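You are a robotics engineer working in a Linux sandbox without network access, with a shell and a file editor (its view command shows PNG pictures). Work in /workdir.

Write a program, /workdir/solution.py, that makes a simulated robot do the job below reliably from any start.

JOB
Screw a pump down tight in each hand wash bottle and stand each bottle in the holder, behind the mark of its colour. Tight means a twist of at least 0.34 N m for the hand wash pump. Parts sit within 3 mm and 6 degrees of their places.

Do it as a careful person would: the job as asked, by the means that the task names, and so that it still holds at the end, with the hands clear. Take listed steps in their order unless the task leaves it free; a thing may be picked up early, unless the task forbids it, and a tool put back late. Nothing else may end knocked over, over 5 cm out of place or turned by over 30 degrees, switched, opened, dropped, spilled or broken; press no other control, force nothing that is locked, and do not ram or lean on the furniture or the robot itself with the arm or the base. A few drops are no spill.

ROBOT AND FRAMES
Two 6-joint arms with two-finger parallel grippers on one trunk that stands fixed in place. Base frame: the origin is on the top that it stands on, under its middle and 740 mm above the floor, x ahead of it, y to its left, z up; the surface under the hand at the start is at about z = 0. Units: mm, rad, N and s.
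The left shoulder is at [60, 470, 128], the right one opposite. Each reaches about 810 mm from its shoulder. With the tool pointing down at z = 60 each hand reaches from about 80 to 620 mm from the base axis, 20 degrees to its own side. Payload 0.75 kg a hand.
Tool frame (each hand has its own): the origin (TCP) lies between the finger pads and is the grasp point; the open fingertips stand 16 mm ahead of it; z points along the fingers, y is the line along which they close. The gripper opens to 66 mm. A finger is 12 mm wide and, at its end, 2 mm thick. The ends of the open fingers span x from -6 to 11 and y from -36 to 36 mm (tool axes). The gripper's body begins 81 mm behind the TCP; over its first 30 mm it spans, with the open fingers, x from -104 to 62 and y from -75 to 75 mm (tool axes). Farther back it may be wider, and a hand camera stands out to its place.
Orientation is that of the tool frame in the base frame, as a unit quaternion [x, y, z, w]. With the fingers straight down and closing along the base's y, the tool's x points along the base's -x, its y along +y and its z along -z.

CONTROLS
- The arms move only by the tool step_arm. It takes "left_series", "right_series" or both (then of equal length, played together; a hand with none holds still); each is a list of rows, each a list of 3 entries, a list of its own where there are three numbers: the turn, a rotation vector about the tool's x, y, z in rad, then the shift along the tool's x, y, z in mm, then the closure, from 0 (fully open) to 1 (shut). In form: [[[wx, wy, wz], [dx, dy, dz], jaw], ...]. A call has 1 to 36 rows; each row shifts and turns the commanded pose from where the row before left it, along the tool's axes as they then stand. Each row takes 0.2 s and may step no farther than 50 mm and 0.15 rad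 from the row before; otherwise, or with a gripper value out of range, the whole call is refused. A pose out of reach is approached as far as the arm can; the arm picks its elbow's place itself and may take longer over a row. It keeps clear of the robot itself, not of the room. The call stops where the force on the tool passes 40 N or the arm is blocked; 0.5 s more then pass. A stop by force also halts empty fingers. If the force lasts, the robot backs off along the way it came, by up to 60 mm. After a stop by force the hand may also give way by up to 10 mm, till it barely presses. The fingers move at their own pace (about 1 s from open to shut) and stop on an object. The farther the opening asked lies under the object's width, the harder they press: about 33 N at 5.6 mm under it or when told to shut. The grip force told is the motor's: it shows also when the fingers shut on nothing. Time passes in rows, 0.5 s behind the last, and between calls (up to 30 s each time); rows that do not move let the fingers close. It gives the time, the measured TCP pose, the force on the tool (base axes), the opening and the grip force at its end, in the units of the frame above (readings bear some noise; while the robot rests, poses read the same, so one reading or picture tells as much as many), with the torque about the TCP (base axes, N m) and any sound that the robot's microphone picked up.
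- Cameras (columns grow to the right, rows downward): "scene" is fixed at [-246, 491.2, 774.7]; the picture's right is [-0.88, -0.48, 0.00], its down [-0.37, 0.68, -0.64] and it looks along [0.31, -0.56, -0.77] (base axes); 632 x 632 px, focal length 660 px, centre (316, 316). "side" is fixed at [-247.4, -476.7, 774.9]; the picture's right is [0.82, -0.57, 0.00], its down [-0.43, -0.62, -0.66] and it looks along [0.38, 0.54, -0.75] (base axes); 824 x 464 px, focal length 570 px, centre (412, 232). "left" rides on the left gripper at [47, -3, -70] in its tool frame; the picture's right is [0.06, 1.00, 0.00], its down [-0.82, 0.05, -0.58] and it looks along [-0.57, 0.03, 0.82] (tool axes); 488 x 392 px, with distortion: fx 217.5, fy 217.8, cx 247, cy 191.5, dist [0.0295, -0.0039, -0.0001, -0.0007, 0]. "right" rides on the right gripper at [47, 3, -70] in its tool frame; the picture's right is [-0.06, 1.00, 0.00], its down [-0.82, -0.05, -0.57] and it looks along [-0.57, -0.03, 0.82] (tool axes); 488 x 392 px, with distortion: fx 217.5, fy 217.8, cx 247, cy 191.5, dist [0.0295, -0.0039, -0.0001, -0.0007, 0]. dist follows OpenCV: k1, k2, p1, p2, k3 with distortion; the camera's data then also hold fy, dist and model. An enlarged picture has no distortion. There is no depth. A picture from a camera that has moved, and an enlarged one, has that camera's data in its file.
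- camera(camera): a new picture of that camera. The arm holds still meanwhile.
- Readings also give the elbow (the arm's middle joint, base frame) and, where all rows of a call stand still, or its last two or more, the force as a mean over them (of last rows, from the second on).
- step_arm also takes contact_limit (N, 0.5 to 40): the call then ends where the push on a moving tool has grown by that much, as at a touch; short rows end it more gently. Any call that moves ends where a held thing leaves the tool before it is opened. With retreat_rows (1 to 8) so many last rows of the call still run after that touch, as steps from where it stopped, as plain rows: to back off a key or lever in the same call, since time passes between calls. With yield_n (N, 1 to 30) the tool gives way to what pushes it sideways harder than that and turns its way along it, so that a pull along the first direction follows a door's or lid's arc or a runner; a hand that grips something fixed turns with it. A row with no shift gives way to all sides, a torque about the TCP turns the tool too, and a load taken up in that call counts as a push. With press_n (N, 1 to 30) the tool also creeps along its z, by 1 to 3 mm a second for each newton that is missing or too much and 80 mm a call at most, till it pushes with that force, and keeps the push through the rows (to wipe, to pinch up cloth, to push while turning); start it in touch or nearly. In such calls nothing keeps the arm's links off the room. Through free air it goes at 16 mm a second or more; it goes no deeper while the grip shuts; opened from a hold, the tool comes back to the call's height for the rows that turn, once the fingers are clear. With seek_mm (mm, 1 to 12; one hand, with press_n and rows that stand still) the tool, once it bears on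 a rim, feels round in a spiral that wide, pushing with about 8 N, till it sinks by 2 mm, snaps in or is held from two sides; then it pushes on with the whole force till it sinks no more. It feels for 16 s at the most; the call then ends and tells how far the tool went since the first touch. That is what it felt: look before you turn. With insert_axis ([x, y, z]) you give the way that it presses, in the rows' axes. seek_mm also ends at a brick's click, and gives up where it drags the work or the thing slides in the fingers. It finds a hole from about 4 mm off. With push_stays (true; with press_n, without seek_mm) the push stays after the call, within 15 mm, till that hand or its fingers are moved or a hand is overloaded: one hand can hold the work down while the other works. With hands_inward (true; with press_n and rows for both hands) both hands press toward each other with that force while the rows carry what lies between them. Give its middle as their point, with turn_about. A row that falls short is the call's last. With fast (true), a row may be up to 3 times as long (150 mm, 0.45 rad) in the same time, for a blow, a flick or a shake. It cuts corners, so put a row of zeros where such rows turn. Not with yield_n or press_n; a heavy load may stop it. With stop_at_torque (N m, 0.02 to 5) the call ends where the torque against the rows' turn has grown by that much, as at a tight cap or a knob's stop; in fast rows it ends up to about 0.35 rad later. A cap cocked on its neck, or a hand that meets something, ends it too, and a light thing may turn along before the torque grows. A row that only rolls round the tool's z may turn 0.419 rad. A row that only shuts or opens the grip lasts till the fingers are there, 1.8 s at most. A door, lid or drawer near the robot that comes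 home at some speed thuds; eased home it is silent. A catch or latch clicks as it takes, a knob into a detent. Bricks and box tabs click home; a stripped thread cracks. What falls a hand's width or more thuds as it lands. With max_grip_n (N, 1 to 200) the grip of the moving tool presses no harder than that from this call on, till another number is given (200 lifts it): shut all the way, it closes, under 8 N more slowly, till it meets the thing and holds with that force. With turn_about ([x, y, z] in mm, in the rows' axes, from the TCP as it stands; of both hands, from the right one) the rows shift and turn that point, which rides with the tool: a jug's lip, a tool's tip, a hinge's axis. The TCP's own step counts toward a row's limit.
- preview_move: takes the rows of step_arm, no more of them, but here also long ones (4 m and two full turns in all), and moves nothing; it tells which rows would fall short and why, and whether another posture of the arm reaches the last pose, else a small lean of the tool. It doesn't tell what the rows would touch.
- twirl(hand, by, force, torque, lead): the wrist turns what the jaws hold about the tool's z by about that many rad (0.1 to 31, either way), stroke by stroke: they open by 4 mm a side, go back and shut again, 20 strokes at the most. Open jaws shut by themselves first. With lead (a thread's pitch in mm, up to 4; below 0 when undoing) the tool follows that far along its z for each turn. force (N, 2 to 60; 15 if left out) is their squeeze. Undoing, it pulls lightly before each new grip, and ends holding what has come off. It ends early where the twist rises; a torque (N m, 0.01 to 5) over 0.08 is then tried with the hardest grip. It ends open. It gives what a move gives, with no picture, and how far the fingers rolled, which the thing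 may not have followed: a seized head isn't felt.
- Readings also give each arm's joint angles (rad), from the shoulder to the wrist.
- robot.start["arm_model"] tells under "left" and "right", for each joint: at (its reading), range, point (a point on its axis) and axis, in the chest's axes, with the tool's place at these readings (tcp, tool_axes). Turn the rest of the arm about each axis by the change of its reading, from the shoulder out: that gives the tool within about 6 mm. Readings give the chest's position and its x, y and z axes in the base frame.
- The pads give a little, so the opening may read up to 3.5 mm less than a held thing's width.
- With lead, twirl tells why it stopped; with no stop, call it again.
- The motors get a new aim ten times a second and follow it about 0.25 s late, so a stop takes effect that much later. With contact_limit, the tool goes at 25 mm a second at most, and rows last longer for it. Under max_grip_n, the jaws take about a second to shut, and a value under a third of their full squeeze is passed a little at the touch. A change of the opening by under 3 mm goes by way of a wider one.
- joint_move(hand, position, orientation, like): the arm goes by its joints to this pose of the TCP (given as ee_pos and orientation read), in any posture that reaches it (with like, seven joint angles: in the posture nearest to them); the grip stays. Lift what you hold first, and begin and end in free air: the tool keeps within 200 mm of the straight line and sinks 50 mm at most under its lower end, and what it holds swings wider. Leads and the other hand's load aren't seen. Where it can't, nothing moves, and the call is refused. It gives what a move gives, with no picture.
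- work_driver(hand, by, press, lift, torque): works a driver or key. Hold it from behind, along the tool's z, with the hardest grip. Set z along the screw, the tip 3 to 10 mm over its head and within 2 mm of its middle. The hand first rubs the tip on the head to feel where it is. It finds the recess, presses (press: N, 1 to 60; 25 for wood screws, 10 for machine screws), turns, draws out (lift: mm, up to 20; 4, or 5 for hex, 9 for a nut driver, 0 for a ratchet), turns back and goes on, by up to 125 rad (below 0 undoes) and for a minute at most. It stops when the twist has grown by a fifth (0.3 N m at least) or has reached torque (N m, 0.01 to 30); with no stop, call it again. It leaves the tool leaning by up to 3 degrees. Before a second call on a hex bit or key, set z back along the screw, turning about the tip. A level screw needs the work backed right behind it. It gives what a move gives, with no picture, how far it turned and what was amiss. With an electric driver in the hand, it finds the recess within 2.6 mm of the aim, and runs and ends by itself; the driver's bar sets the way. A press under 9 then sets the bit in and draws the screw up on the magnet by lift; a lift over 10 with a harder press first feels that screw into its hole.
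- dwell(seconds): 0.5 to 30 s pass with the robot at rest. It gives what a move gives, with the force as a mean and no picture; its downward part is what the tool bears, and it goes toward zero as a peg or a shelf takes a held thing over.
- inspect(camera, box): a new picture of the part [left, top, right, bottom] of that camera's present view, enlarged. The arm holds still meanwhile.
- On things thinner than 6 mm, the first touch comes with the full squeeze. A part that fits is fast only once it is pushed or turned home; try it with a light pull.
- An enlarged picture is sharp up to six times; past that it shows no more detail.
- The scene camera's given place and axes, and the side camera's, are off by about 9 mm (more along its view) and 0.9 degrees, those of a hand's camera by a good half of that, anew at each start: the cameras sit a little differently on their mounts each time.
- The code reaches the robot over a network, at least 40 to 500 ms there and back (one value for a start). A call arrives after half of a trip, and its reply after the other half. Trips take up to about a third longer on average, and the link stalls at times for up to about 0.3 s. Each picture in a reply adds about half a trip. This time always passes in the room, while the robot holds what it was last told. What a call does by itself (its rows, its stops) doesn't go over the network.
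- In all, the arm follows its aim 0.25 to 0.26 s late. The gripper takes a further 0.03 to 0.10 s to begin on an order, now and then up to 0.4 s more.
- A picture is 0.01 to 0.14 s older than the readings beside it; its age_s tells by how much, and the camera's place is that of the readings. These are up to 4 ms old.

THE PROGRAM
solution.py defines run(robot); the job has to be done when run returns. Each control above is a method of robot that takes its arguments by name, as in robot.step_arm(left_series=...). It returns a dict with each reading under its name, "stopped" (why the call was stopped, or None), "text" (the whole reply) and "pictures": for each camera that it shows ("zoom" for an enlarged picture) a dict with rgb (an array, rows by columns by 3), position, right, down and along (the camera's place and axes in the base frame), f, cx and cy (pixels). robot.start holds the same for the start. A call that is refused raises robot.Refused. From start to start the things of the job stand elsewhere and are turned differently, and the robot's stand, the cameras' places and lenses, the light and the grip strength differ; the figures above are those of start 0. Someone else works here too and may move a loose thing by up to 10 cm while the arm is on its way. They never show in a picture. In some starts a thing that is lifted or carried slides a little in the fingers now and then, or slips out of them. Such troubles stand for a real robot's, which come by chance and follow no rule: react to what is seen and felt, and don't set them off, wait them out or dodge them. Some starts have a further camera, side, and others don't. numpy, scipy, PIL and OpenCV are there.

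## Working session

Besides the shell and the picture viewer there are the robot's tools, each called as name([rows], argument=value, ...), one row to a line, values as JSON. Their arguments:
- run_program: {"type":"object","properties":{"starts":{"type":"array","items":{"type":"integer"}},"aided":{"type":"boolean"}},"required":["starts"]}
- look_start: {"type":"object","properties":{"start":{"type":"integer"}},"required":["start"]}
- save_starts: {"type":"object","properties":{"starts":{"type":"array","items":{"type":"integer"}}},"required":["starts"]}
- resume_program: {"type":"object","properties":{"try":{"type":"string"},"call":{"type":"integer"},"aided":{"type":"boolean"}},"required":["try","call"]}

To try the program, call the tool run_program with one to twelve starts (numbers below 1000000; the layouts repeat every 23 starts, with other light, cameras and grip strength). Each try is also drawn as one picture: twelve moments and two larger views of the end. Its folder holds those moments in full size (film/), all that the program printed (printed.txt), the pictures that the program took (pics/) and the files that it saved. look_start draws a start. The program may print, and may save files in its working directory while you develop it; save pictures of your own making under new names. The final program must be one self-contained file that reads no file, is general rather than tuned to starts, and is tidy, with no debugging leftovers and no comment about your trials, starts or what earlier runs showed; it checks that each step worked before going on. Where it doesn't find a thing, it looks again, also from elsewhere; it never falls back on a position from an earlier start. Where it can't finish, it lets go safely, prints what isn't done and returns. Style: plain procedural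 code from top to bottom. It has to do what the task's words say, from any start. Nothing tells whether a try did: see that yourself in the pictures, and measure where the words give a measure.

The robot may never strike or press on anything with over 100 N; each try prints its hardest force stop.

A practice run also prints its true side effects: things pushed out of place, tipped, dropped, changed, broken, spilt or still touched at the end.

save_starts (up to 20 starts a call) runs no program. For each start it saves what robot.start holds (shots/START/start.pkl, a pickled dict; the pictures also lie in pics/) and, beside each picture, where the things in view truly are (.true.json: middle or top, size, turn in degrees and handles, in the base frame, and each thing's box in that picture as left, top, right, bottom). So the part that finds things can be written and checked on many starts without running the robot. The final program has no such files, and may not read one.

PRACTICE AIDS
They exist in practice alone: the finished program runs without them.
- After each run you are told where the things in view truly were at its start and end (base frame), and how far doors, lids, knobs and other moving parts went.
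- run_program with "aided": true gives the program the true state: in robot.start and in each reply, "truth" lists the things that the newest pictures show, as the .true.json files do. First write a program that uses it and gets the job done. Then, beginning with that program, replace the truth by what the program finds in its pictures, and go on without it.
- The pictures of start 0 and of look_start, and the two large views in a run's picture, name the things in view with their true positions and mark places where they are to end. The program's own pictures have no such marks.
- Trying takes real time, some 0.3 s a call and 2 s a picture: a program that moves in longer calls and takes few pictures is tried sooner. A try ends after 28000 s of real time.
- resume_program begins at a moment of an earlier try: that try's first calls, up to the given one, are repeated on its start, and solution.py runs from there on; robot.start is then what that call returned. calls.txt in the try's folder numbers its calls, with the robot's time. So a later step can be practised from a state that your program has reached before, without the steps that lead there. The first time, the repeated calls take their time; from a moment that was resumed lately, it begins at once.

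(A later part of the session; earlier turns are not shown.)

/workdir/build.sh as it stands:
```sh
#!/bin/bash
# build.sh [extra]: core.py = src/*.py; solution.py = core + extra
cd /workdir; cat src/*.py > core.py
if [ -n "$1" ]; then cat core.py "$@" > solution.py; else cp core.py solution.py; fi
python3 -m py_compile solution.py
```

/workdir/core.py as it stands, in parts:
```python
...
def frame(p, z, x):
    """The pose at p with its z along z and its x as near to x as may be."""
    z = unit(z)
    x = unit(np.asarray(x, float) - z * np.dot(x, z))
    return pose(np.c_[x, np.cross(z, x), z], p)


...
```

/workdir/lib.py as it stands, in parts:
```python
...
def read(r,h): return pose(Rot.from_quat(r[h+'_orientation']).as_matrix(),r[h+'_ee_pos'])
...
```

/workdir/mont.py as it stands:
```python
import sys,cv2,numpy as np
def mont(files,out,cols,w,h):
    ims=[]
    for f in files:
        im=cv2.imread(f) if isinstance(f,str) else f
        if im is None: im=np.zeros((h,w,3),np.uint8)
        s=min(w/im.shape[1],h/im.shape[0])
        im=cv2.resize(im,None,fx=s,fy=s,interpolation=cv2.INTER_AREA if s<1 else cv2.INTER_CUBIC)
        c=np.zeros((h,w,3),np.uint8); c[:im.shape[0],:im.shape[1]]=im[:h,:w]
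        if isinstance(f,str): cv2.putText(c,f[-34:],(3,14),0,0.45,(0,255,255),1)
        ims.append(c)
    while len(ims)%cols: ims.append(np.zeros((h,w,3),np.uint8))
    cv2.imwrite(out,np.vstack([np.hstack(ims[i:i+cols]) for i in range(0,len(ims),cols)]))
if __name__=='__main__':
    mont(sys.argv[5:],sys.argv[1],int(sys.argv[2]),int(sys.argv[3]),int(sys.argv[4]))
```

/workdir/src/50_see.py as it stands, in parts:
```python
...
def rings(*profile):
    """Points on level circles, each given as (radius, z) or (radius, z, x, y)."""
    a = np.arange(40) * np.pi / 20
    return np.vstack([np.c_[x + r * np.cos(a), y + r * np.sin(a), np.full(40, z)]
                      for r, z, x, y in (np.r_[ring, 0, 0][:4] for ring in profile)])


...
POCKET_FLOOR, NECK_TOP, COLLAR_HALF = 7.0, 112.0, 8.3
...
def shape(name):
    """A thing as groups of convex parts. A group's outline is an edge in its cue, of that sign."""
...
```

```bash
cd /workdir && cat src/40_room.py src/50_see.py
```

```text
# ---------------------------------------------------------------- keeping clear

# Balls (x, y, z, radius) that cover the gripper's body, a bottle and a pump in their own frames.
# A bottle's frame is at its foot. A pump's is amid its collar, z to the head and x along the nozzle.
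BALLS = {
    "gripper": [(x, y, -90, 20) for x in (-8, 10) for y in (-58, -29, 0, 29, 58)]
    + [(52, 0, -86, 12), (48, 0, -100, 14), (0, 0, -125, 32), (0, 0, -165, 35), (0, 0, -200, 38),
       (-42, 0, -122, 20), (-80, 10, -122, 27), (-80, -10, -122, 27), (-98, 0, -126, 15)],
    "bottle": [(18 * np.cos(a), 18 * np.sin(a), 12, 12) for a in np.arange(6) * np.pi / 3]
    + [(0, 0, 36, 31), (0, 0, 66, 31), (0, 0, 100, 16)],
    "pump": [(0, 0, 0, 17), (0, 0, 22, 13), (18, 0, 25, 8), (36, 0, 23, 8), (0, 0, -22, 8),
             (0, 0, -38, 5), (1, 0, -53, 4), (2, 0, -68, 4), (3, 0, -83, 4), (4, 0, -97, 4)],
}
FINGER = [(1, 2, 11, 5), (1, 4, 0, 7), (1, 9, -14, 11), (-9, 14, -30, 11), (9, 14, -30, 11),
          (-16, 18, -46, 12), (16, 18, -46, 12), (-21, 20, -61, 12), (21, 20, -61, 12)]
HOLDER_HALF = np.array([95.0, 50.0, 14.0])
LEAFLET_HALF = np.array([210.0, 97.0, 133.0])
LEAFLET_FACE = unit([0.0, -265.0, 160.0])


def kind(name):
    return name.split()[-1]


def placed(T, balls):
    balls = np.array(balls, float)
    return np.c_[apply(T, balls[:, :3]), balls[:, 3]]


def where(name):
    """A thing's pose, also while it is carried."""
    for hand in HANDS:
        if name in S[hand]["load"]:
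            return tool(hand) @ S[hand]["load"][name]
    return S["things"][name]


def arm_balls(hand, Q, opening=OPEN, loaded=True):
    """Centres (for each row of joint angles) and radii of balls that cover an arm and its load."""
    T, elbow, wrist = chain(hand, Q)
    fingers = [(x, side * (opening / 2 + y), z, r) for x, y, z, r in FINGER for side in (-1, 1)]
    loads = [placed(held, BALLS[kind(name)]) for name, held in S[hand]["load"].items() if loaded]
    balls = np.vstack([fingers, BALLS["gripper"], *loads])
    P = balls[:, :3] @ T[:, :3, :3].transpose(0, 2, 1) + T[:, None, :3, 3]
    upper = SHOULDER[hand] + np.linspace(0.5, 1, 4)[:, None] * (elbow - SHOULDER[hand])[:, None]
    fore = elbow[:, None] + np.linspace(0.1, 0.9, 7)[:, None] * (wrist - elbow)[:, None]
    return np.concatenate([P, upper, fore], 1), np.r_[balls[:, 3], [50] * 4, [36] * 7]


def beyond(D):
    """The distance from a solid, given how far points lie outside each pair of its faces."""
    return np.linalg.norm(np.maximum(D, 0), axis=-1) + np.minimum(D.max(-1), 0)


def room_gap(P, skip=()):
    """Distances of points from the wall, the robot's stand, the holder and the leaflet."""
    foot, mast = np.array([0.0, 0.0, 90.0]), np.array([-160.0, 0.0, 470.0])
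    along = np.clip((P - foot) @ mast / (mast @ mast), 0, 1.3)
    gaps = [630 - P[..., 0], 600 - np.abs(P[..., 1]),
            np.linalg.norm(P - foot - along[..., None] * mast, axis=-1) - 26]
    for centre, radius in ((0 * UP, 48), (SHOULDER["left"], 85), (SHOULDER["right"], 85)):
        out = np.linalg.norm(P[..., :2] - centre[:2], axis=-1) - radius
        gaps.append(beyond(np.stack([out, P[..., 2] - 100], -1)))
    for name, half in (("holder", HOLDER_HALF), ("leaflet", LEAFLET_HALF)):
        if name in S["things"] and name not in skip:
            L = apply(inv(S["things"][name]), P)
            gap = beyond(np.abs(L - half[2] * UP) - half)
            if name == "leaflet":
                gap = np.maximum(gap, (L + [0, half[1], 0]) @ LEAFLET_FACE)
            gaps.append(gap)
    return np.min(gaps, 0)


def clearance(hand, Q, skip=(), opening=OPEN, other=None):
    """The arm's least distance from anything, for rows of joint angles.

    skip names things, "table" or "arm" (the other one) to leave out; other is where that arm is.
    """
    P, radii = arm_balls(hand, np.nan_to_num(Q), opening)
    gap = room_gap(P, skip)
    if "table" not in skip:
        gap = np.minimum(gap, P[..., 2] - S["floor"])
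    carried = [name for h in HANDS for name in S[h]["load"]]
    balls = [placed(T, BALLS[kind(name)]) for name, T in S["things"].items()
             if kind(name) in BALLS and name not in skip and name not in carried]
    if "arm" not in skip:
        centres, sizes = arm_balls(OTHER[hand], angles(OTHER[hand]) if other is None else other)
        balls.append(np.c_[centres[0], sizes])
    if balls:
        balls = np.vstack(balls)
        near = (cdist(P.reshape(-1, 3), balls[:, :3]) - balls[:, 3]).min(1)
        gap = np.minimum(gap, near.reshape(gap.shape))
    return (gap - radii).min(1)


def route(hand, goal, margin=22.0, skip=()):
    """Corners of a path in joint space that keeps the margin, except near its two ends."""
    ends = np.array([angles(hand), goal])
    at_ends = clearance(hand, ends, skip) - 2

    def free(a, b):
        Q = np.linspace(a, b, int(np.abs(b - a).max() / 0.035) + 2)
        need = np.minimum(margin, (at_ends + 50 * cdist(Q, ends, "chebyshev")).min(1))
        return all((clearance(hand, Q[k::3], skip) >= need[k::3]).all() for k in range(min(3, len(Q))))

    if free(*ends):
        return ends
    random = S["random"]
    between = np.clip(random.uniform(-0.4, 1.4, (500, 1)), 0, 1)
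    spread = random.normal(0, 1, (500, 6)) * random.uniform(0.05, 0.6, (500, 1))
    nodes = ends[0] + between * (ends[1] - ends[0]) + spread
    nodes = nodes[slack(hand, nodes) > 0]
    nodes = np.r_[ends, nodes[clearance(hand, nodes, skip) > margin][:110]]
    weight = [1, 1, 0.8, 0.5, 0.5, 0.3]
    cost, checked = cdist(nodes * weight, nodes * weight) + 0.1, set()
    while True:
        length, before = dijkstra(cost, indices=0, return_predecessors=True)
        if np.isinf(length[1]):
            raise Trouble(f"the {hand} arm finds no free way")
        path = [1]
        while path[-1] != 0:
            path.append(before[path[-1]])
        for i, j in zip(path, path[1:]):
            if (i, j) not in checked and not free(nodes[i], nodes[j]):
                cost[i, j] = cost[j, i] = np.inf
                break
            checked.add((i, j))
        else:
            return nodes[path[::-1]]


def travel(hand, goal, speed=36, **options):
    """Takes the arm through free air to a row of joint angles."""
    corners = route(hand, goal, **options)
    stopped = follow(hand, np.vstack([paced(hand, leg, speed) for leg in zip(corners, corners[1:])] + [goal]))
    if stopped:
        raise Trouble(f"the {hand} arm was stopped on its way: {stopped}")
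    settle(hand, goal, 3.0)


# ---------------------------------------------------------------- pictures

def given_eye(data):
    return frame(data["position"], data["along"], data["right"])


def eye(camera):
    """Where a camera truly is now."""
    return tool(camera) @ S[camera]["mount"] if camera in HANDS else S["fixed"][camera]


def pixels(view, P):
    C = apply(inv(view["eye"]), P)
    xy = C[..., :2] / np.maximum(C[..., 2:], 1.0)
    if "dist" in view:
        r2 = np.minimum((xy ** 2).sum(-1, keepdims=True), 4)
        xy = xy * (1 + view["dist"][0] * r2 + view["dist"][1] * r2 ** 2)
    return xy * [view["f"], view.get("fy", view["f"])] + [view["cx"] - 0.5, view["cy"] - 0.5]


def blank_view(camera, at=None):
    """A view without a picture: the camera as it stands, or with its arm at those joint angles."""
    view = dict(S["lens"][camera], camera=camera, eye=eye(camera))
    mast = [(-160 * t, 0, 90 + 470 * t, 25) for t in np.arange(0, 1.3, 0.05)]
    blockers = [mast, [(0, 0, 30, 50), (0, 0, 70, 50)]]
    for hand in HANDS:
        q = angles(hand) if at is None or hand != camera else at
        P, radii = arm_balls(hand, q, width(hand), loaded=False)
        blockers.append(np.c_[P[0], radii + 1.5][:2 * len(FINGER) if hand == camera else None])
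        if hand == camera:
            view.update(angles=q - S[hand]["offset"], eye=fk(hand, q) @ S[hand]["mount"])
    view["blockers"] = np.vstack(blockers)
    return view


def developed(view, data):
    """The view with a picture's lens data and with the cues that the things show in."""
    view = {key: view[key] for key in ("camera", "eye", "angles", "blockers") if key in view}
    view.update({key: data[key] for key in ("rgb", "f", "fy", "cx", "cy", "dist") if key in data})
    r, g, b = cv2.split(cv2.GaussianBlur(data["rgb"].astype(np.float32), (0, 0), 0.8))
    view.update(light=(r + g + b) / 3, white=np.minimum(np.minimum(r, g), b),
                blue=(g + b) / 2 - r, purple=(r + b) / 2 - g)
    return view


def picture(camera, points=None):
    """A new view; with points, enlarged to the part that holds them."""
    view = blank_view(camera)
    if points is not None:
        size = np.array(view["rgb"].shape[1::-1])
        uv = np.clip(pixels(view, points), 0, size)
        half = np.clip((uv.max(0) - uv.min(0)) / 2, size.min() / 12, size / 2)
        centre = np.clip((uv.max(0) + uv.min(0)) / 2, half, size - half)
        box = np.r_[centre - half, centre + half].round().astype(int).tolist()
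        return developed(view, S["robot"].inspect(camera=camera, box=box)["pictures"]["zoom"])
    return developed(view, S["robot"].camera(camera=camera)["pictures"][camera])


def visible(view, P, own=()):
    """Which points lie in the picture and are hidden by nothing but the things named in own."""
    uv, size = pixels(view, P), view["rgb"].shape[1::-1]
    seen = (uv > 3).all(1) & (uv < np.subtract(size, 4)).all(1)
    balls = np.vstack([view["blockers"]] + [placed(where(name), BALLS[kind(name)]) for name in S["things"]
                                            if kind(name) in BALLS and name not in own])
    origin = view["eye"][:3, 3]
    length = np.linalg.norm(P - origin, axis=1, keepdims=True)
    to_balls = balls[:, :3] - origin
    along = (P - origin) / length @ to_balls.T
    off2 = (to_balls ** 2).sum(1) - along ** 2
    seen &= ~((off2 < balls[:, 3] ** 2) & (along > 0) & (along < length + 2)).any(1)
    return seen & ((P - origin) @ view["eye"][:3, 2] > 10)


def sample(image, uv):
    uv = uv.astype(np.float32)
    return cv2.remap(image, uv[..., 0], uv[..., 1], cv2.INTER_LINEAR, borderMode=cv2.BORDER_REPLICATE)


# ---------------------------------------------------------------- the things' shapes

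def rings(*profile):
    """Points on level circles, each given as (radius, z) or (radius, z, x, y)."""
    a = np.arange(40) * np.pi / 20
    return np.vstack([np.c_[x + r * np.cos(a), y + r * np.sin(a), np.full(40, z)]
                      for r, z, x, y in (np.r_[ring, 0, 0][:4] for ring in profile)])


def oblong(x, y, half_x, half_y, z):
    return np.array([[x + i * half_x, y + j * half_y, z] for i in (-1, 1) for j in (-1, 1)], float)


POCKETS = {"blue": np.array([-47.5, 5.85]), "purple": np.array([47.5, 5.85])}
POCKET_FLOOR, NECK_TOP, COLLAR_HALF = 7.0, 112.0, 8.3
PUMP_PARTS = [
    rings((15.8, -8.3), (15.8, 6.8), (14.5, 8.3)),
    rings((12, 23.3), (12, 27), (10.5, 28.2)),
    rings((10.2, 8), (10.2, 12)),
    rings((6.5, 12), (6.5, 23)),
    np.array([[x, side * y, z] for x, y, z in ((5, 8, 27.5), (5, 8, 23.5), (43, 2.3, 27), (43, 2.3, 25))
              for side in (-1, 1)], float),
    rings((6.2, -8), (6.2, -30), (3.4, -33)),
    rings((3.1, -33), (3.1, -41)),
    rings((2.3, -41), (2.3, -61, 0.6, 0)),
    rings((2.3, -61, 0.6, 0), (2.3, -81, 2, 0)),
    rings((2.3, -81, 2, 0), (2.3, -99.5, 4, 0)),
]
BOTTLE_PARTS = [
    rings((29, 31), (29, 72), (28.2, 78), (25.8, 84), (21.5, 90), (14, 95)),
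    rings((12.3, 96), (12.3, NECK_TOP)),
]


def shape(name):
    """A thing as groups of convex parts. A group's outline is an edge in its cue, of that sign."""
    if name == "holder":
        groups = [([oblong(0, 0, 94.75, 49.8, 27.5)], "light", 1)]
        for colour, (x, y) in POCKETS.items():
            groups += [([oblong(x, -37, 19.9, 5.4, 28.0)], colour, 1), ([rings((30.4, 26.5, x, y))], "light", -1)]
        return groups
    if name == "leaflet":
        return [([np.r_[oblong(0, -97, 210, 0, 2), oblong(0, 63, 210, 0, 265)]], "white", 1)]
    return [(PUMP_PARTS, "white", 1)] if kind(name) == "pump" else [(BOTTLE_PARTS, name.split()[0], 1)]


def corners(name, T, margin):
    """Points round a thing, that far out from it."""
    P = apply(T, np.vstack([part for parts, _, _ in shape(name) for part in parts]))
    return np.vstack([P + margin * side * axis for axis in np.eye(3) for side in (-1, 1)])


def outline(view, T, parts, spacing=2.5):
    """Points along the outline that parts make together in a view, with its outward normals."""
    points, normals, hulls = [], [], []
    for P in parts:
        uv = pixels(view, apply(T, P))
        a = cv2.convexHull(uv.astype(np.float32), returnPoints=False).ravel()
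        b = np.roll(a, -1)
        along = np.r_[0, np.cumsum(np.linalg.norm(P[b] - P[a], axis=1) + 1e-6)]
        count = int(np.clip(along[-1] / spacing, 6, 120))
        s = (np.arange(count) + 0.5) * along[-1] / count
        i = np.searchsorted(along, s) - 1
        d = uv[b] - uv[a]
        out = np.c_[d[:, 1], -d[:, 0]] / (np.linalg.norm(d, axis=1, keepdims=True) + 1e-9)
        points.append(P[a[i]] + (P[b[i]] - P[a[i]]) * ((s - along[i]) / np.diff(along)[i])[:, None])
        normals.append(out[i])
        hulls.append((out, (out * uv[a]).sum(1)))
    owner = np.repeat(np.arange(len(parts)), [len(P) for P in points])
    points, normals = np.vstack(points), np.vstack(normals)
    beside = pixels(view, apply(T, points)) + 2 * normals
    keep = np.all([(owner == k) | ((beside @ out.T - limit).max(1) > 0) for k, (out, limit) in enumerate(hulls)], 0)
    return points[keep], normals[keep]


def edges(view, name, T, reach, own=()):
    """The edges within reach (mm) of a thing's outline: model points, normals, pixels, weights, scale."""
    found = []
    for parts, cue, sign in shape(name):
        X, n = outline(view, T, parts)
        seen = visible(view, apply(T, X), (name, *own))
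        if not seen.any():
            continue
        X, n = X[seen], n[seen]
        uv = pixels(view, apply(T, X))
        scale = view["f"] / apply(inv(view["eye"]) @ T, X)[:, 2]
        window = np.maximum(reach * scale, 2.0)
        stride, s = np.maximum(window / 10, 0.5), np.arange(-14, 15)
        profile = sign * sample(view[cue], uv[:, None] + n[:, None] * np.outer(stride, s)[..., None])
        drop = cv2.filter2D(profile, -1, np.array([[1, 1.2, 0.8, 0, -0.8, -1.2, -1]]) / 3)[:, 3:-3]
        a, b, c, s = drop[:, :-2], drop[:, 1:-1], drop[:, 2:], s[4:-4]
        peaks = b * (b >= np.maximum(a, c)) * np.exp(-0.5 * np.outer(stride / window, s) ** 2)
        best = np.arange(len(X)), peaks.argmax(1)
        offset = (s[best[1]] + np.clip(0.5 * (a - c) / np.minimum(a - 2 * b + c, -1e-6), -1, 1)[best]) * stride
        least = 1.0 if cue in COLOURS else 2.0 if sign < 0 else 4.0
        weight = np.clip(peaks[best] / least / 2 - 0.5, 0, 1)
        found.append(np.c_[X, n, uv + n * offset[:, None], weight, scale])
    return np.vstack(found) if found else np.zeros((0, 9))


def fit(views, name, start, spread, reaches, axes=np.eye(3), own=()):
    """Turns and shifts a thing along the axes, by about spread, till its outline lies on edges.

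    Returns the pose, the share of the visible outline that was found, the number of points in
    view and the information matrix.
    """
    def nudged(d):
        return pose(rot(axes @ d[:3]) @ start[:3, :3], start[:3, 3] + axes @ d[3:])

    def misses(d):
        uv = np.vstack([pixels(view, apply(nudged(d), e[:, :3])) for view, e in zip(views, rows)])
        return ((uv - E[:, 5:7]) * E[:, 3:5]).sum(1)

    d = np.zeros(6)
    for reach in reaches:
        rows = [edges(view, name, nudged(d), reach, own) for view in views]
        E = np.vstack(rows)
        if len(E) < 12:
            return start, 0.0, len(E), None
        prior, scale = len(E) / 25 / np.maximum(spread, 1e-6) ** 2, E[:, 8]
        J = np.array([(misses(d + h) - misses(d)) / h.sum() for h in np.diag([1e-4] * 3 + [1e-2] * 3)]).T
        for _ in range(4):
            r = misses(d)
            w = E[:, 7] / (1 + (r / np.maximum(reach * scale / 3, 0.6)) ** 2) / np.maximum(scale / 2, 1) ** 2
            A = J.T @ (J * w[:, None])
            d = d - np.linalg.solve(A + np.diag(prior), J.T @ (w * r) + prior * d)
    near = np.abs(misses(d)) < np.maximum(0.9 * scale, 1.0)
    return nudged(d), (near * E[:, 7]).mean(), len(E), A
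```

```bash
cd /workdir && cat src/55_find.py src/60_cal.py src/65_look.py; cat dev.py x1.py
```

```text
# ---------------------------------------------------------------- finding things

# For each kind of thing: the height of its plan view, the plan's cell, the step in yaw, how far
# (turns, then shifts) it may be from a rough find, and the share of its outline
# that has to show.
SEARCH = {
    "holder": (27.5, 4.0, 0.1, [0.02, 0.02, 0.1, 20, 20, 2], 0.6),
    "leaflet": (8.0, 4.0, 0.05, [0.02, 0.02, 0.1, 25, 25, 3], 0.7),
    "bottle": (60.0, 3.0, 7.0, [0.005, 0.005, 0, 20, 20, 1], 0.55),
    "pump": (15.0, 3.0, 0.1, [0.015, 0.015, 0.15, 10, 10, 1.5], 0.55),
}
TABLE = np.array([[-110.0, -560.0], [600.0, 560.0]])


def resting(name):
    """The poses in which a thing rests on the table, but for its place and yaw."""
    if kind(name) != "pump":
        return [np.eye(4)]
    return [frame([0, 0, 16], [-1, 0, 0], [0, side * np.cos(0.3), -np.sin(0.3)]) for side in (-1, 1)]


def stencil(name, T, cell):
    """Weights that add up to a thing's contrast against its surroundings, as seen from above."""
    if name == "leaflet":
        parts = [oblong(0, -85, 210, 11, 0)]
    else:
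        parts = shape(name)[0][0]
    half = int(max(np.linalg.norm(apply(T, P)[:, :2], axis=1).max() for P in parts) / cell) + 8
    inside = np.zeros((2 * half + 1,) * 2, np.uint8)
    for P in parts:
        hull = cv2.convexHull((16 * (apply(T, P)[:, :2] / cell + half)).astype(np.int32))
        cv2.fillConvexPoly(inside, hull, 1, shift=4)
    away = cv2.distanceTransform(1 - inside, cv2.DIST_L2, 3)
    outside = (away > 1.2) & (away < 6)
    if name == "leaflet":
        x, y = (np.indices(inside.shape)[::-1] - half) * cell
        outside &= x * T[0, 1] + y * T[1, 1] < -78
    return (inside / inside.sum() - outside / outside.sum()).astype(np.float32)


def rough_finds(view, name, near, radius):
    """The poses, best first, at which a plan view of the table looks most like the thing."""
    level, cell, yaw_step = SEARCH[kind(name)][:3]
    rim = radius + (260 if name == "leaflet" else 130)
    low, high = np.maximum(TABLE[0], near - rim), np.minimum(TABLE[1], near + rim)
    x, y = np.meshgrid(*(np.arange(a, b, cell) for a, b in zip(low, high)))
    P = np.dstack([x, y, np.full(x.shape, level)])
    coarse = P[1::4, 1::4]
    seen = visible(view, coarse.reshape(-1, 3), list(S["things"])).reshape(coarse.shape[:2])
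    if name != "leaflet" and "leaflet" in S["things"]:
        seen &= ~behind_leaflet(view, coarse)
    seen = cv2.resize(seen.astype(np.uint8), x.shape[::-1], interpolation=cv2.INTER_NEAREST) > 0
    if seen.sum() < 100:
        return []
    uv, cue = pixels(view, P), shape(name)[0][1]
    plan, light = sample(view[cue], uv), sample(view["light"], uv)
    if cue in COLOURS:
        plan = plan / (light + 15)
        plan = (plan - np.median(plan[seen])) / 0.3
    else:
        plan = np.log((plan + 10) / (np.percentile(plan[seen], 30) + 10)) / (1.5 if cue == "white" else 1.1)
    plan = np.where(seen, np.clip(plan, 0, 1), 0.3).astype(np.float32)
    poses = [flat(0, 0, yaw) @ rest for rest in resting(name) for yaw in np.arange(0, 2 * np.pi, yaw_step)]
    if name == "leaflet":
        poses = [T for T in poses if T[0, 1] > 0.5]
    best, which = np.full(x.shape, -1.0), np.zeros(x.shape, int)
    for k, T in enumerate(poses):
        score = cv2.filter2D(plan, -1, stencil(name, T, cell), borderType=cv2.BORDER_REPLICATE)
        which[score > best] = k
        best = np.maximum(best, score)
    best[np.hypot(x - near[0], y - near[1]) > radius] = -1
    finds, least = [], max(0.2, 0.55 * best.max())
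    while len(finds) < 4 and best.max() > least:
        at = np.unravel_index(best.argmax(), best.shape)
        finds.append(moved(poses[which[at]], [x[at], y[at], 0]))
        best[np.hypot(x - x[at], y - y[at]) < 25] = -1
    if name == "holder":
        finds = [T @ flat(0, 0, yaw) for T in finds for yaw in (0, np.pi)]
    return finds


def behind_leaflet(view, P):
    """Which points the leaflet covers in a view."""
    face = apply(S["things"]["leaflet"], shape("leaflet")[0][0][0])
    hull = cv2.convexHull(pixels(view, face).astype(np.float32))[:, 0]
    sides, to = np.roll(hull, -1, 0) - hull, pixels(view, P)[..., None, :] - hull
    return (sides[:, 0] * to[..., 1] - sides[:, 1] * to[..., 0] > 0).all(-1)


def match(view, name, T, spread=None, reaches=None):
    """Fits a thing that should be about at T. Returns what fit does, or None if it is not there."""
    *_, usual, share = SEARCH[kind(name)]
    if reaches is None:
        reaches = (7, 5, 3, 2, 1.5) if kind(name) == "pump" else (16, 11, 7, 4, 2.5, 1.5)
    result = fit([view], name, T, usual if spread is None else spread, reaches)
    whole = sum(len(outline(view, result[0], parts)[0]) for parts, _, _ in shape(name))
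    twins = [where(other) for other in S["things"] if other != name and kind(other) == kind(name) == "pump"]
    apart = all(np.linalg.norm(result[0][:3, 3] - twin[:3, 3]) > 55 for twin in twins)
    return result if result[1] > share and result[2] > 0.45 * whole and apart else None


def find(view, name, near=(200.0, 0.0), radius=700.0, spread=None):
    """Looks for a thing on the table in one view. Returns what fit does, or None."""
    best = None
    for T in rough_finds(view, name, np.array(near[:2]), radius):
        result = match(view, name, T, spread)
        if result and (best is None or result[1] * result[2] > 1.05 * best[1] * best[2]):
            best = result
        if best and best[1] > (0.93 if name == "holder" else 0.8):
            break
    return best


# ---------------------------------------------------------------- learning where the hands truly are

# Where each hand's camera is meant to sit in the tool's frame.
MOUNT = {"left": frame([47.25, -2.9, -70.5], [-0.5744, 0.035, 0.8178], [0.0606, 0.9982, 0]),
         "right": frame([47.25, 2.9, -70.5], [-0.5744, -0.035, 0.8178], [-0.0606, 0.9982, 0])}
# How far an arm may be off: its joints' zeros, its camera's mount and its foot.
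ARM_SPREAD = np.r_[0.02, 0.012, 0.012, 0.05, 0.015, 0.05, [0.01] * 3, [6.0] * 3, [0.008] * 3, [2.0] * 3]


def set_errors(hand, v):
    foot = flat(*SHOULDER[hand][:2])
    S[hand].update(errors=v.copy(), offset=v[:6].copy(), mount=MOUNT[hand] @ twist(v[6:12]),
                   base=foot @ twist(v[12:]) @ inv(foot))


def sighting(view, T, information, era):
    """The holder as a hand saw it. era counts how often the holder had been moved by then."""
    floor = np.diag([0.001] * 3 + [0.25] * 3) ** 2
    turned = np.kron(np.eye(2), T[:3, :3])
    doubt = 0.15 * turned.T @ np.linalg.inv(information + 1e-3 * np.eye(6)) @ turned + floor
    return dict(hand=view["camera"], angles=view["angles"], seen=inv(view["eye"]) @ T, era=era,
                weights=np.linalg.cholesky(np.linalg.inv(doubt)).T)


def solve_arms(sightings):
    """Finds both arms' errors and the holder's place together. Returns each sighting's misfit."""
    hands, Q, seen, eras, weights = (np.array([s[key] for s in sightings])
                                     for key in ("hand", "angles", "seen", "era", "weights"))
    spread = np.r_[ARM_SPREAD, ARM_SPREAD, [1, 300, 300] * (eras.max() + 1)]
    holder = levelled(S["things"]["holder"])

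    def misses(v):
        eyes = np.zeros_like(seen)
        for hand, errors in zip(HANDS, v[:36].reshape(2, 18)):
            set_errors(hand, errors)
            eyes[hands == hand] = chain(hand, Q[hands == hand] + errors[:6])[0] @ S[hand]["mount"]
        places = np.array([holder @ flat(x, y, yaw) for yaw, x, y in v[36:].reshape(-1, 3)])
        D = np.linalg.inv(eyes @ seen) @ places[eras]
        d = np.c_[Rotation.from_matrix(D[:, :3, :3]).as_rotvec(), D[:, :3, 3]]
        return np.r_[np.einsum("nij,nj->ni", weights, d).ravel(), v / spread]

    v = np.r_[S["left"]["errors"], S["right"]["errors"], np.zeros(len(spread) - 36)]
    for loss, steps in (("linear", 3), ("cauchy", 8)):
        v = least_squares(misses, v, x_scale=spread, loss=loss, f_scale=2.5, max_nfev=steps, method="dogbox").x
    misfit = np.sqrt((misses(v)[:6 * len(sightings)].reshape(-1, 6) ** 2).mean(1))
    S["things"]["holder"] = holder @ flat(v[-2], v[-1], v[-3])
    return misfit


# ---------------------------------------------------------------- looking with the hands

THINGS = ("leaflet", "holder", "blue bottle", "purple bottle", "first pump", "second pump")


def near_hand(point):
    return "left" if point[1] > 0 else "right"


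def park(hand):
    """Takes a hand high up to its own side, its camera toward the middle of the table."""
    side = -SENSE[hand]
    goal = ik(hand, frame([210, side * 380, 340], [0, -side * 0.2, -1], [0, side, 0]))[0]
    if np.abs(angles(hand) - goal).max() > 0.05:
        travel(hand, goal)


def viewpoints(hand, target, distances, slopes, margin, count=500):
    """Rows of joint angles from which the hand's camera has the target above its fingers."""
    random, poses = S["random"], []
    for _ in range(count):
        slope, roll = random.uniform(*slopes), random.uniform(-np.pi, np.pi)
        back = np.cos(slope) * heading(random.uniform(-np.pi, np.pi)) + np.sin(slope) * UP
        aim = frame(target + random.uniform(*distances) * back, -back, heading(roll))
        poses.append(aim @ pose(rot([-random.uniform(0.25, 0.45), random.uniform(-0.2, 0.2), 0]), 0))
    Q = ik(hand, np.array(poses) @ inv(S[hand]["mount"]))
    Q = Q[slack(hand, Q) > 0.08]
    return Q[clearance(hand, Q) > margin] if len(Q) else Q


def share_in_view(view, name, T):
    X = np.vstack([outline(view, T, parts, 8)[0] for parts, _, _ in shape(name)])
    return visible(view, apply(T, X), [name]).mean()


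def glance(cameras, names):
    """Notes roughly where those of the things are that are still missing."""
    for camera in cameras:
        if all(name in S["things"] for name in names):
            return
        view = picture(camera)
        for name in names:
            found = None if name in S["things"] else find(view, name)
            if found:
                S["things"][name] = found[0]


def sweep(names):
    """Looks for things, from ever new places, till each is roughly found."""
    glance(S["fixed"], names)
    for attempt in range(14):
        missing = [name for name in names if name not in S["things"]]
        if not missing:
            return
        hand = HANDS[attempt % 2]
        if attempt >= 2:
            park(OTHER[hand])
            target = np.array([S["random"].uniform(30, 330), -SENSE[hand] * S["random"].uniform(0, 330), 0])
            Q = viewpoints(hand, target, (400, 480), (1.0, 1.57), 60)
            Q = Q[chain(hand, Q)[0][:, 2, 3] > 320] if len(Q) else Q
            if len(Q):
                travel(hand, Q[np.abs(Q - angles(hand)).sum(1).argmin()])
        glance([hand], names)
    missing = [name for name in names if name not in S["things"]]
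    if missing:
        raise Trouble("not found: " + ", ".join(missing))


def recheck(view, names):
    """Brings the places of things up to date from a hand's view, as far as it shows them."""
    for name in names:
        T = S["things"].get(name)
        share = 0 if T is None else share_in_view(view, name, T)
        if share > 0.55:
            found = match(view, name, T) or find(view, name, T[:2, 3], 150)
            if found:
                S["things"][name] = found[0]
                S["sure"].add(name)
            elif share > 0.85:
                S["sure"].discard(name)


def examine(name):
    """Takes a hand's camera to where it sees a thing well, and notes the thing's place."""
    tried = []
    for attempt in range(6):
        sweep([name])
        T = S["things"][name]
        hand = near_hand(T[:3, 3])
        park(OTHER[hand])
        target = corners(name, T, 0).mean(0)
        distances = (430, 560) if name == "leaflet" else (230, 330)
        Q = viewpoints(hand, target, distances, (0.5 if name == "leaflet" else 0.8, 1.3), 45)
        Q = [q for q in Q if all(np.abs(q - old).max() > 0.6 for old in tried)]
        Q = sorted(Q, key=lambda q: np.abs(q - angles(hand)).sum())[:40]
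        if Q:
            tried.append(max(Q, key=lambda q: min(share_in_view(blank_view(hand, q), name, T), 0.95)))
            travel(hand, tried[-1])
            recheck(picture(hand), [name] + [other for other in THINGS if other not in S["sure"] | {name}])
        if name in S["sure"]:
            return
        del S["things"][name]
    raise Trouble(f"the {name} was not found")


def survey():
    """Makes sure of the place of every thing."""
    S["floor"] = 120.0
    for hand in HANDS:
        park(hand)
    sweep(THINGS)
    for hand in HANDS:
        recheck(picture(hand), THINGS)
    for name in THINGS:
        if name not in S["sure"]:
            examine(name)
    S["floor"] = 0.0


def calibrate():
    """Shows the holder to both hands in many postures, and learns from that how the arms are off."""
    sightings, good, era = [], {hand: [] for hand in HANDS}, 0
    for turn in range(10):
        hand = HANDS[turn % 2]
        if min(len(seen) for seen in good.values()) >= 9:
            return
        park(OTHER[hand])
        holder = S["things"]["holder"]
        distances, margin = ((260, 360), 60) if len(good[hand]) < 3 else ((190, 320), 35)
        Q = viewpoints(hand, holder[:3, 3], distances, (0.75, 1.57), margin)[:60]
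        Q = [q for q in Q if share_in_view(blank_view(hand, q), "holder", holder) > 0.9]
        chosen = []
        while len(chosen) < min(5, len(Q)):
            chosen.append(Q[cdist(Q, good[hand] + chosen + [angles(hand)]).min(1).argmax()])
        while chosen:
            travel(hand, chosen.pop(cdist(chosen, [angles(hand)]).argmin()), margin=margin)
            view, holder = picture(hand), S["things"]["holder"]
            loose = [0.1] * 3 + [30] * 3
            found = match(view, "holder", holder, loose)
            if not found or found[1] < 0.9:
                found = find(view, "holder", holder[:2, 3], 170, loose)
            if not found:
                continue
            if np.linalg.norm(found[0][:2, 3] - holder[:2, 3]) > (70, 40, 25, 15, 10)[min(len(good[hand]), 4)]:
                era += 1
            sightings.append(sighting(view, found[0], found[3], era))
            misfit = solve_arms(sightings)
            good = {h: [s["angles"] for s, m in zip(sightings, misfit) if s["hand"] == h and m < 3] for h in HANDS}
            print(hand, era, round(found[1], 2), (found[0][:3, 3] - holder[:3, 3]).round(1), misfit.max().round(1))
    raise Trouble("the arms could not be measured against the holder")


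def begin(robot):
    """Sets up the state, and draws both hands up and back from the things."""
    S.update(robot=robot, now=robot.start, lens=robot.start["pictures"], things={}, sure=set(), floor=120.0,
             random=np.random.default_rng(0))
    S["fixed"] = {camera: given_eye(data) for camera, data in S["lens"].items() if camera not in HANDS}
    for hand in HANDS:
        S[hand] = dict(jaw=0.0, drag=np.zeros(6), load={})
        set_errors(hand, np.zeros(18))
        S[hand]["command"] = rest_command(hand)
    for hand in HANDS:
        T = tool(hand)
        goal = SHOULDER[hand] + 270 * heading(bearing(T[:3, 3] - SHOULDER[hand])) + 212 * UP
        follow(hand, paced(hand, line(hand, T, pose(T[:3, :3], goal)), 36))
    for hand in HANDS:
        park(hand)


import json,pickle,sys,time
from core import *
import core
np.set_printoptions(precision=2,suppress=True,linewidth=170)
def truth_all(s):
    T={}
    for c in ('scene','side','left','right'):
        try: t=json.load(open(f'/workdir/shots/{s}/pics/000_{c}.true.json'))['things']
        except Exception: continue
        for x in t: T[(x['name'],tuple(x['centre']))]=x
    return list(T.values())
def lying_pump(x):
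    d=heading(np.radians(x['yaw']+90)); side=np.cross(d,UP)
    nx=np.cos(.3)*side-np.sin(.3)*UP
    return frame(np.array(x['centre'])-36*d-14.5*nx,-d,nx)
def things_of(tr):
    W={}
    b=sorted([x for x in tr if 'bottle' in x['name'] and 'holder' not in x['name']],key=lambda x:x['centre'][1])
    for x,c in zip(b,COLOURS): W[c+' bottle']=flat(*x['centre'][:2])
    for i,x in enumerate(sorted([x for x in tr if 'pump' in x['name']],key=lambda x:x['centre'][1])): W[('first','second')[i]+' pump']=lying_pump(x)
    for x in tr:
        for k in('holder','leaflet'):
            if k in x['name']: W[k]=flat(*x['centre'][:2],np.radians(x['yaw']))
    return W
def setup(s):
    st=pickle.load(open(f'/workdir/shots/{s}/start.pkl','rb'))
    S['now']=st; S['floor']=0; S['random']=np.random.default_rng(0)
    for h in HANDS: S[h]=dict(base=np.eye(4),offset=np.zeros(6),load={},jaw=0,drag=np.zeros(6),trust=0)
    S['things']=things_of(truth_all(s))
    if 'leaflet' not in S['things']: S['things']['leaflet']=flat(450,130,-np.pi/2)
    return st
MOUNT0={'left':frame([47.3,-2.9,-70.8],[-0.574,0.035,0.818],[0.0605,0.998,0]),'right':frame([47.2,2.6,-70.4],[-0.574,-0.034,0.818],[-0.06,0.998,0])}
def setup_cams(st):
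    S['lens']=st['pictures']; S['fixed']={c:given_eye(p) for c,p in st['pictures'].items() if c not in HANDS}
    for h in HANDS: S[h]['mount']=MOUNT[h]
def draw(view,name,T,im=None,k=1,reach=1.5,own=()):
    if im is None: im=cv2.resize(view['rgb'][...,::-1].copy(),None,fx=k,fy=k,interpolation=cv2.INTER_CUBIC)
    E=edges(view,name,T,reach,own)
    for e,u in zip(E,pixels(view,apply(T,E[:,:3]))):
        good=e[7]>.3 and abs((u-e[5:7])@e[3:5])<max(.9*e[8],1)
        cv2.circle(im,tuple((np.clip((u+.5)*k-.5,-1e4,1e4)*16).astype(int).tolist()),14,(0,255,0) if good else (0,0,255),-1,cv2.LINE_AA,4)
    return im
def run(robot):
    load_state(robot,'/workdir/runs/012_start8/state.pkl')
    S['things']['purple bottle']=flat(105,128); S['things']['blue bottle']=flat(65,-139)
    out=[]
    for name,hand in (('purple bottle','left'),('first pump','left'),('blue bottle','right')):
        park(OTHER[hand]); T=S['things'][name]; target=corners(name,T,0).mean(0)
        Q=viewpoints(hand,target,(150,230),(0.15,1.5),25,1500)[:120]
        Q=[q for q in Q if share_in_view(blank_view(hand,q),name,T)>0.95]
        E=np.array([(fk(hand,q)@S[hand]['mount'])[:3,3] for q in Q]); ch=[0]
        while len(ch)<8: ch.append(cdist(E,E[ch]).min(1).argmax())
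        ch=[Q[i] for i in ch]
        while ch:
            try: travel(hand,ch.pop(cdist(ch,[angles(hand)]).argmin()))
            except Trouble as e: print(e); continue
            out.append((name,picture(hand,corners(name,T,14))))
    pickle.dump(out,open('views.pkl','wb'))
```

```bash
cd /workdir && python3 - <<'E'
import re
s=open('src/50_see.py').read()
a=s.index('POCKET_FLOOR, NECK_TOP'); b=s.index('def shape(name)')
new='''POCKET_FLOOR, NECK_TOP, COLLAR_HALF = 7.0, 112.0, 8.3
PUMP_PARTS = [
    rings((16, -8.6), (16, 6.5), (14.8, 7.7)),
    rings((12, 24), (12, 27.5), (11, 28.5)),
    rings((9.6, 8), (9.6, 12)),
    rings((7.7, 12), (7.7, 15)),
    rings((6.8, 15), (6.8, 24)),
    np.array([[x, side * y, z] for x, y, z in ((2.4, 10.2, 28.5), (2.4, 10.2, 26.5), (42, 2.5, 28.2), (42, 2.5, 26.5),
                                               (6, 1.7, 20.5), (41.5, 1.7, 20.5)) for side in (-1, 1)], float),
    rings((6.2, -8), (6.2, -29), (3.3, -35.3)),
    rings((3.3, -33), (3.3, -40.4)),
    rings((2.3, -41), (2.3, -61, 0.6, 0)),
    rings((2.3, -61, 0.6, 0), (2.3, -81, 2, 0)),
    rings((2.3, -81, 2, 0), (2.3, -99.5, 4, 0)),
]
BOTTLE_PARTS = [
    rings((29.3, 30.1), (29.3, 63.4)),
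    rings((28.1, 63.4), (28.1, 72), (26.4, 78), (25.5, 84), (22.3, 89), (15.5, 93), (13, 94.9)),
    rings((12.6, 96), (12.6, 111.4)),
]


'''
open('src/50_see.py','w').write(s[:a]+new+s[b:])
s=open('src/55_find.py').read()
s=s.replace("frame([0, 0, 16], [-1, 0, 0], [0, side * np.cos(0.3), -np.sin(0.3)])","frame([0, 0, 15.8], [-1, 0, 0], [0, side * np.cos(0.32), -np.sin(0.32)])")
open('src/55_find.py','w').write(s)
E
./build.sh; ls runs runs/012_start8; cat shots/8/pics/000_scene.true.json | head -c 3000; python3 mont.py v/a.png 2 700 700 start0/pics/000_scene.png shots/8/pics/000_scene.png
```

```text
runs:
002_start1
004_start3
005_start3
006_start3
007_start3
008_start10
008_start3
009_start1
009_start10
009_start17
009_start8
010_start17
011_start3
011_start7
011_start8
012_start10
012_start8
013_start8

runs/012_start8:
calls.txt
film
film.png
pics
printed.txt
solution.py
state.pkl
{"time_s": 0.0, "things": [{"name": "bottle holder", "centre": [184.0, -58.0, 14.0], "size": [190.0, 100.0, 28.0], "yaw": -87.0, "tilt": 0, "foot_top_z": [0.0, 28.0], "box": [351, 320, 487, 434]}, {"name": "hand wash bottle", "centre": [65.0, -139.0, 56.0], "size": [58.0, 58.0, 112.0], "yaw": -70.0, "tilt": 0, "foot_top_z": [0.0, 112.0], "box": [355, 381, 402, 463]}, {"name": "hand wash bottle", "centre": [105.0, 128.0, 56.0], "size": [58.0, 58.0, 112.0], "yaw": -34.0, "tilt": 0, "foot_top_z": [0.0, 112.0], "box": [286, 264, 325, 337]}, {"name": "hand wash pump", "centre": [166.0, 248.0, 11.0], "size": [59.0, 32.0, 128.0], "yaw": -105.0, "tilt": 90, "foot_top_z": [-14.0, 36.0], "box": [262, 256, 338, 290]}, {"name": "hand wash pump", "centre": [126.0, -275.0, 11.0], "size": [59.0, 32.0, 128.0], "yaw": -90.0, "tilt": 90, "foot_top_z": [-14.0, 36.0], "box": [424, 467, 514, 537]}, {"name":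 "hand wash leaflet", "centre": [386.0, -48.0, 133.0], "size": [420.0, 193.0, 265.0], "yaw": -100.0, "tilt": 0, "foot_top_z": [0.0, 265.0], "box": [407, 113, 628, 443]}]}
```

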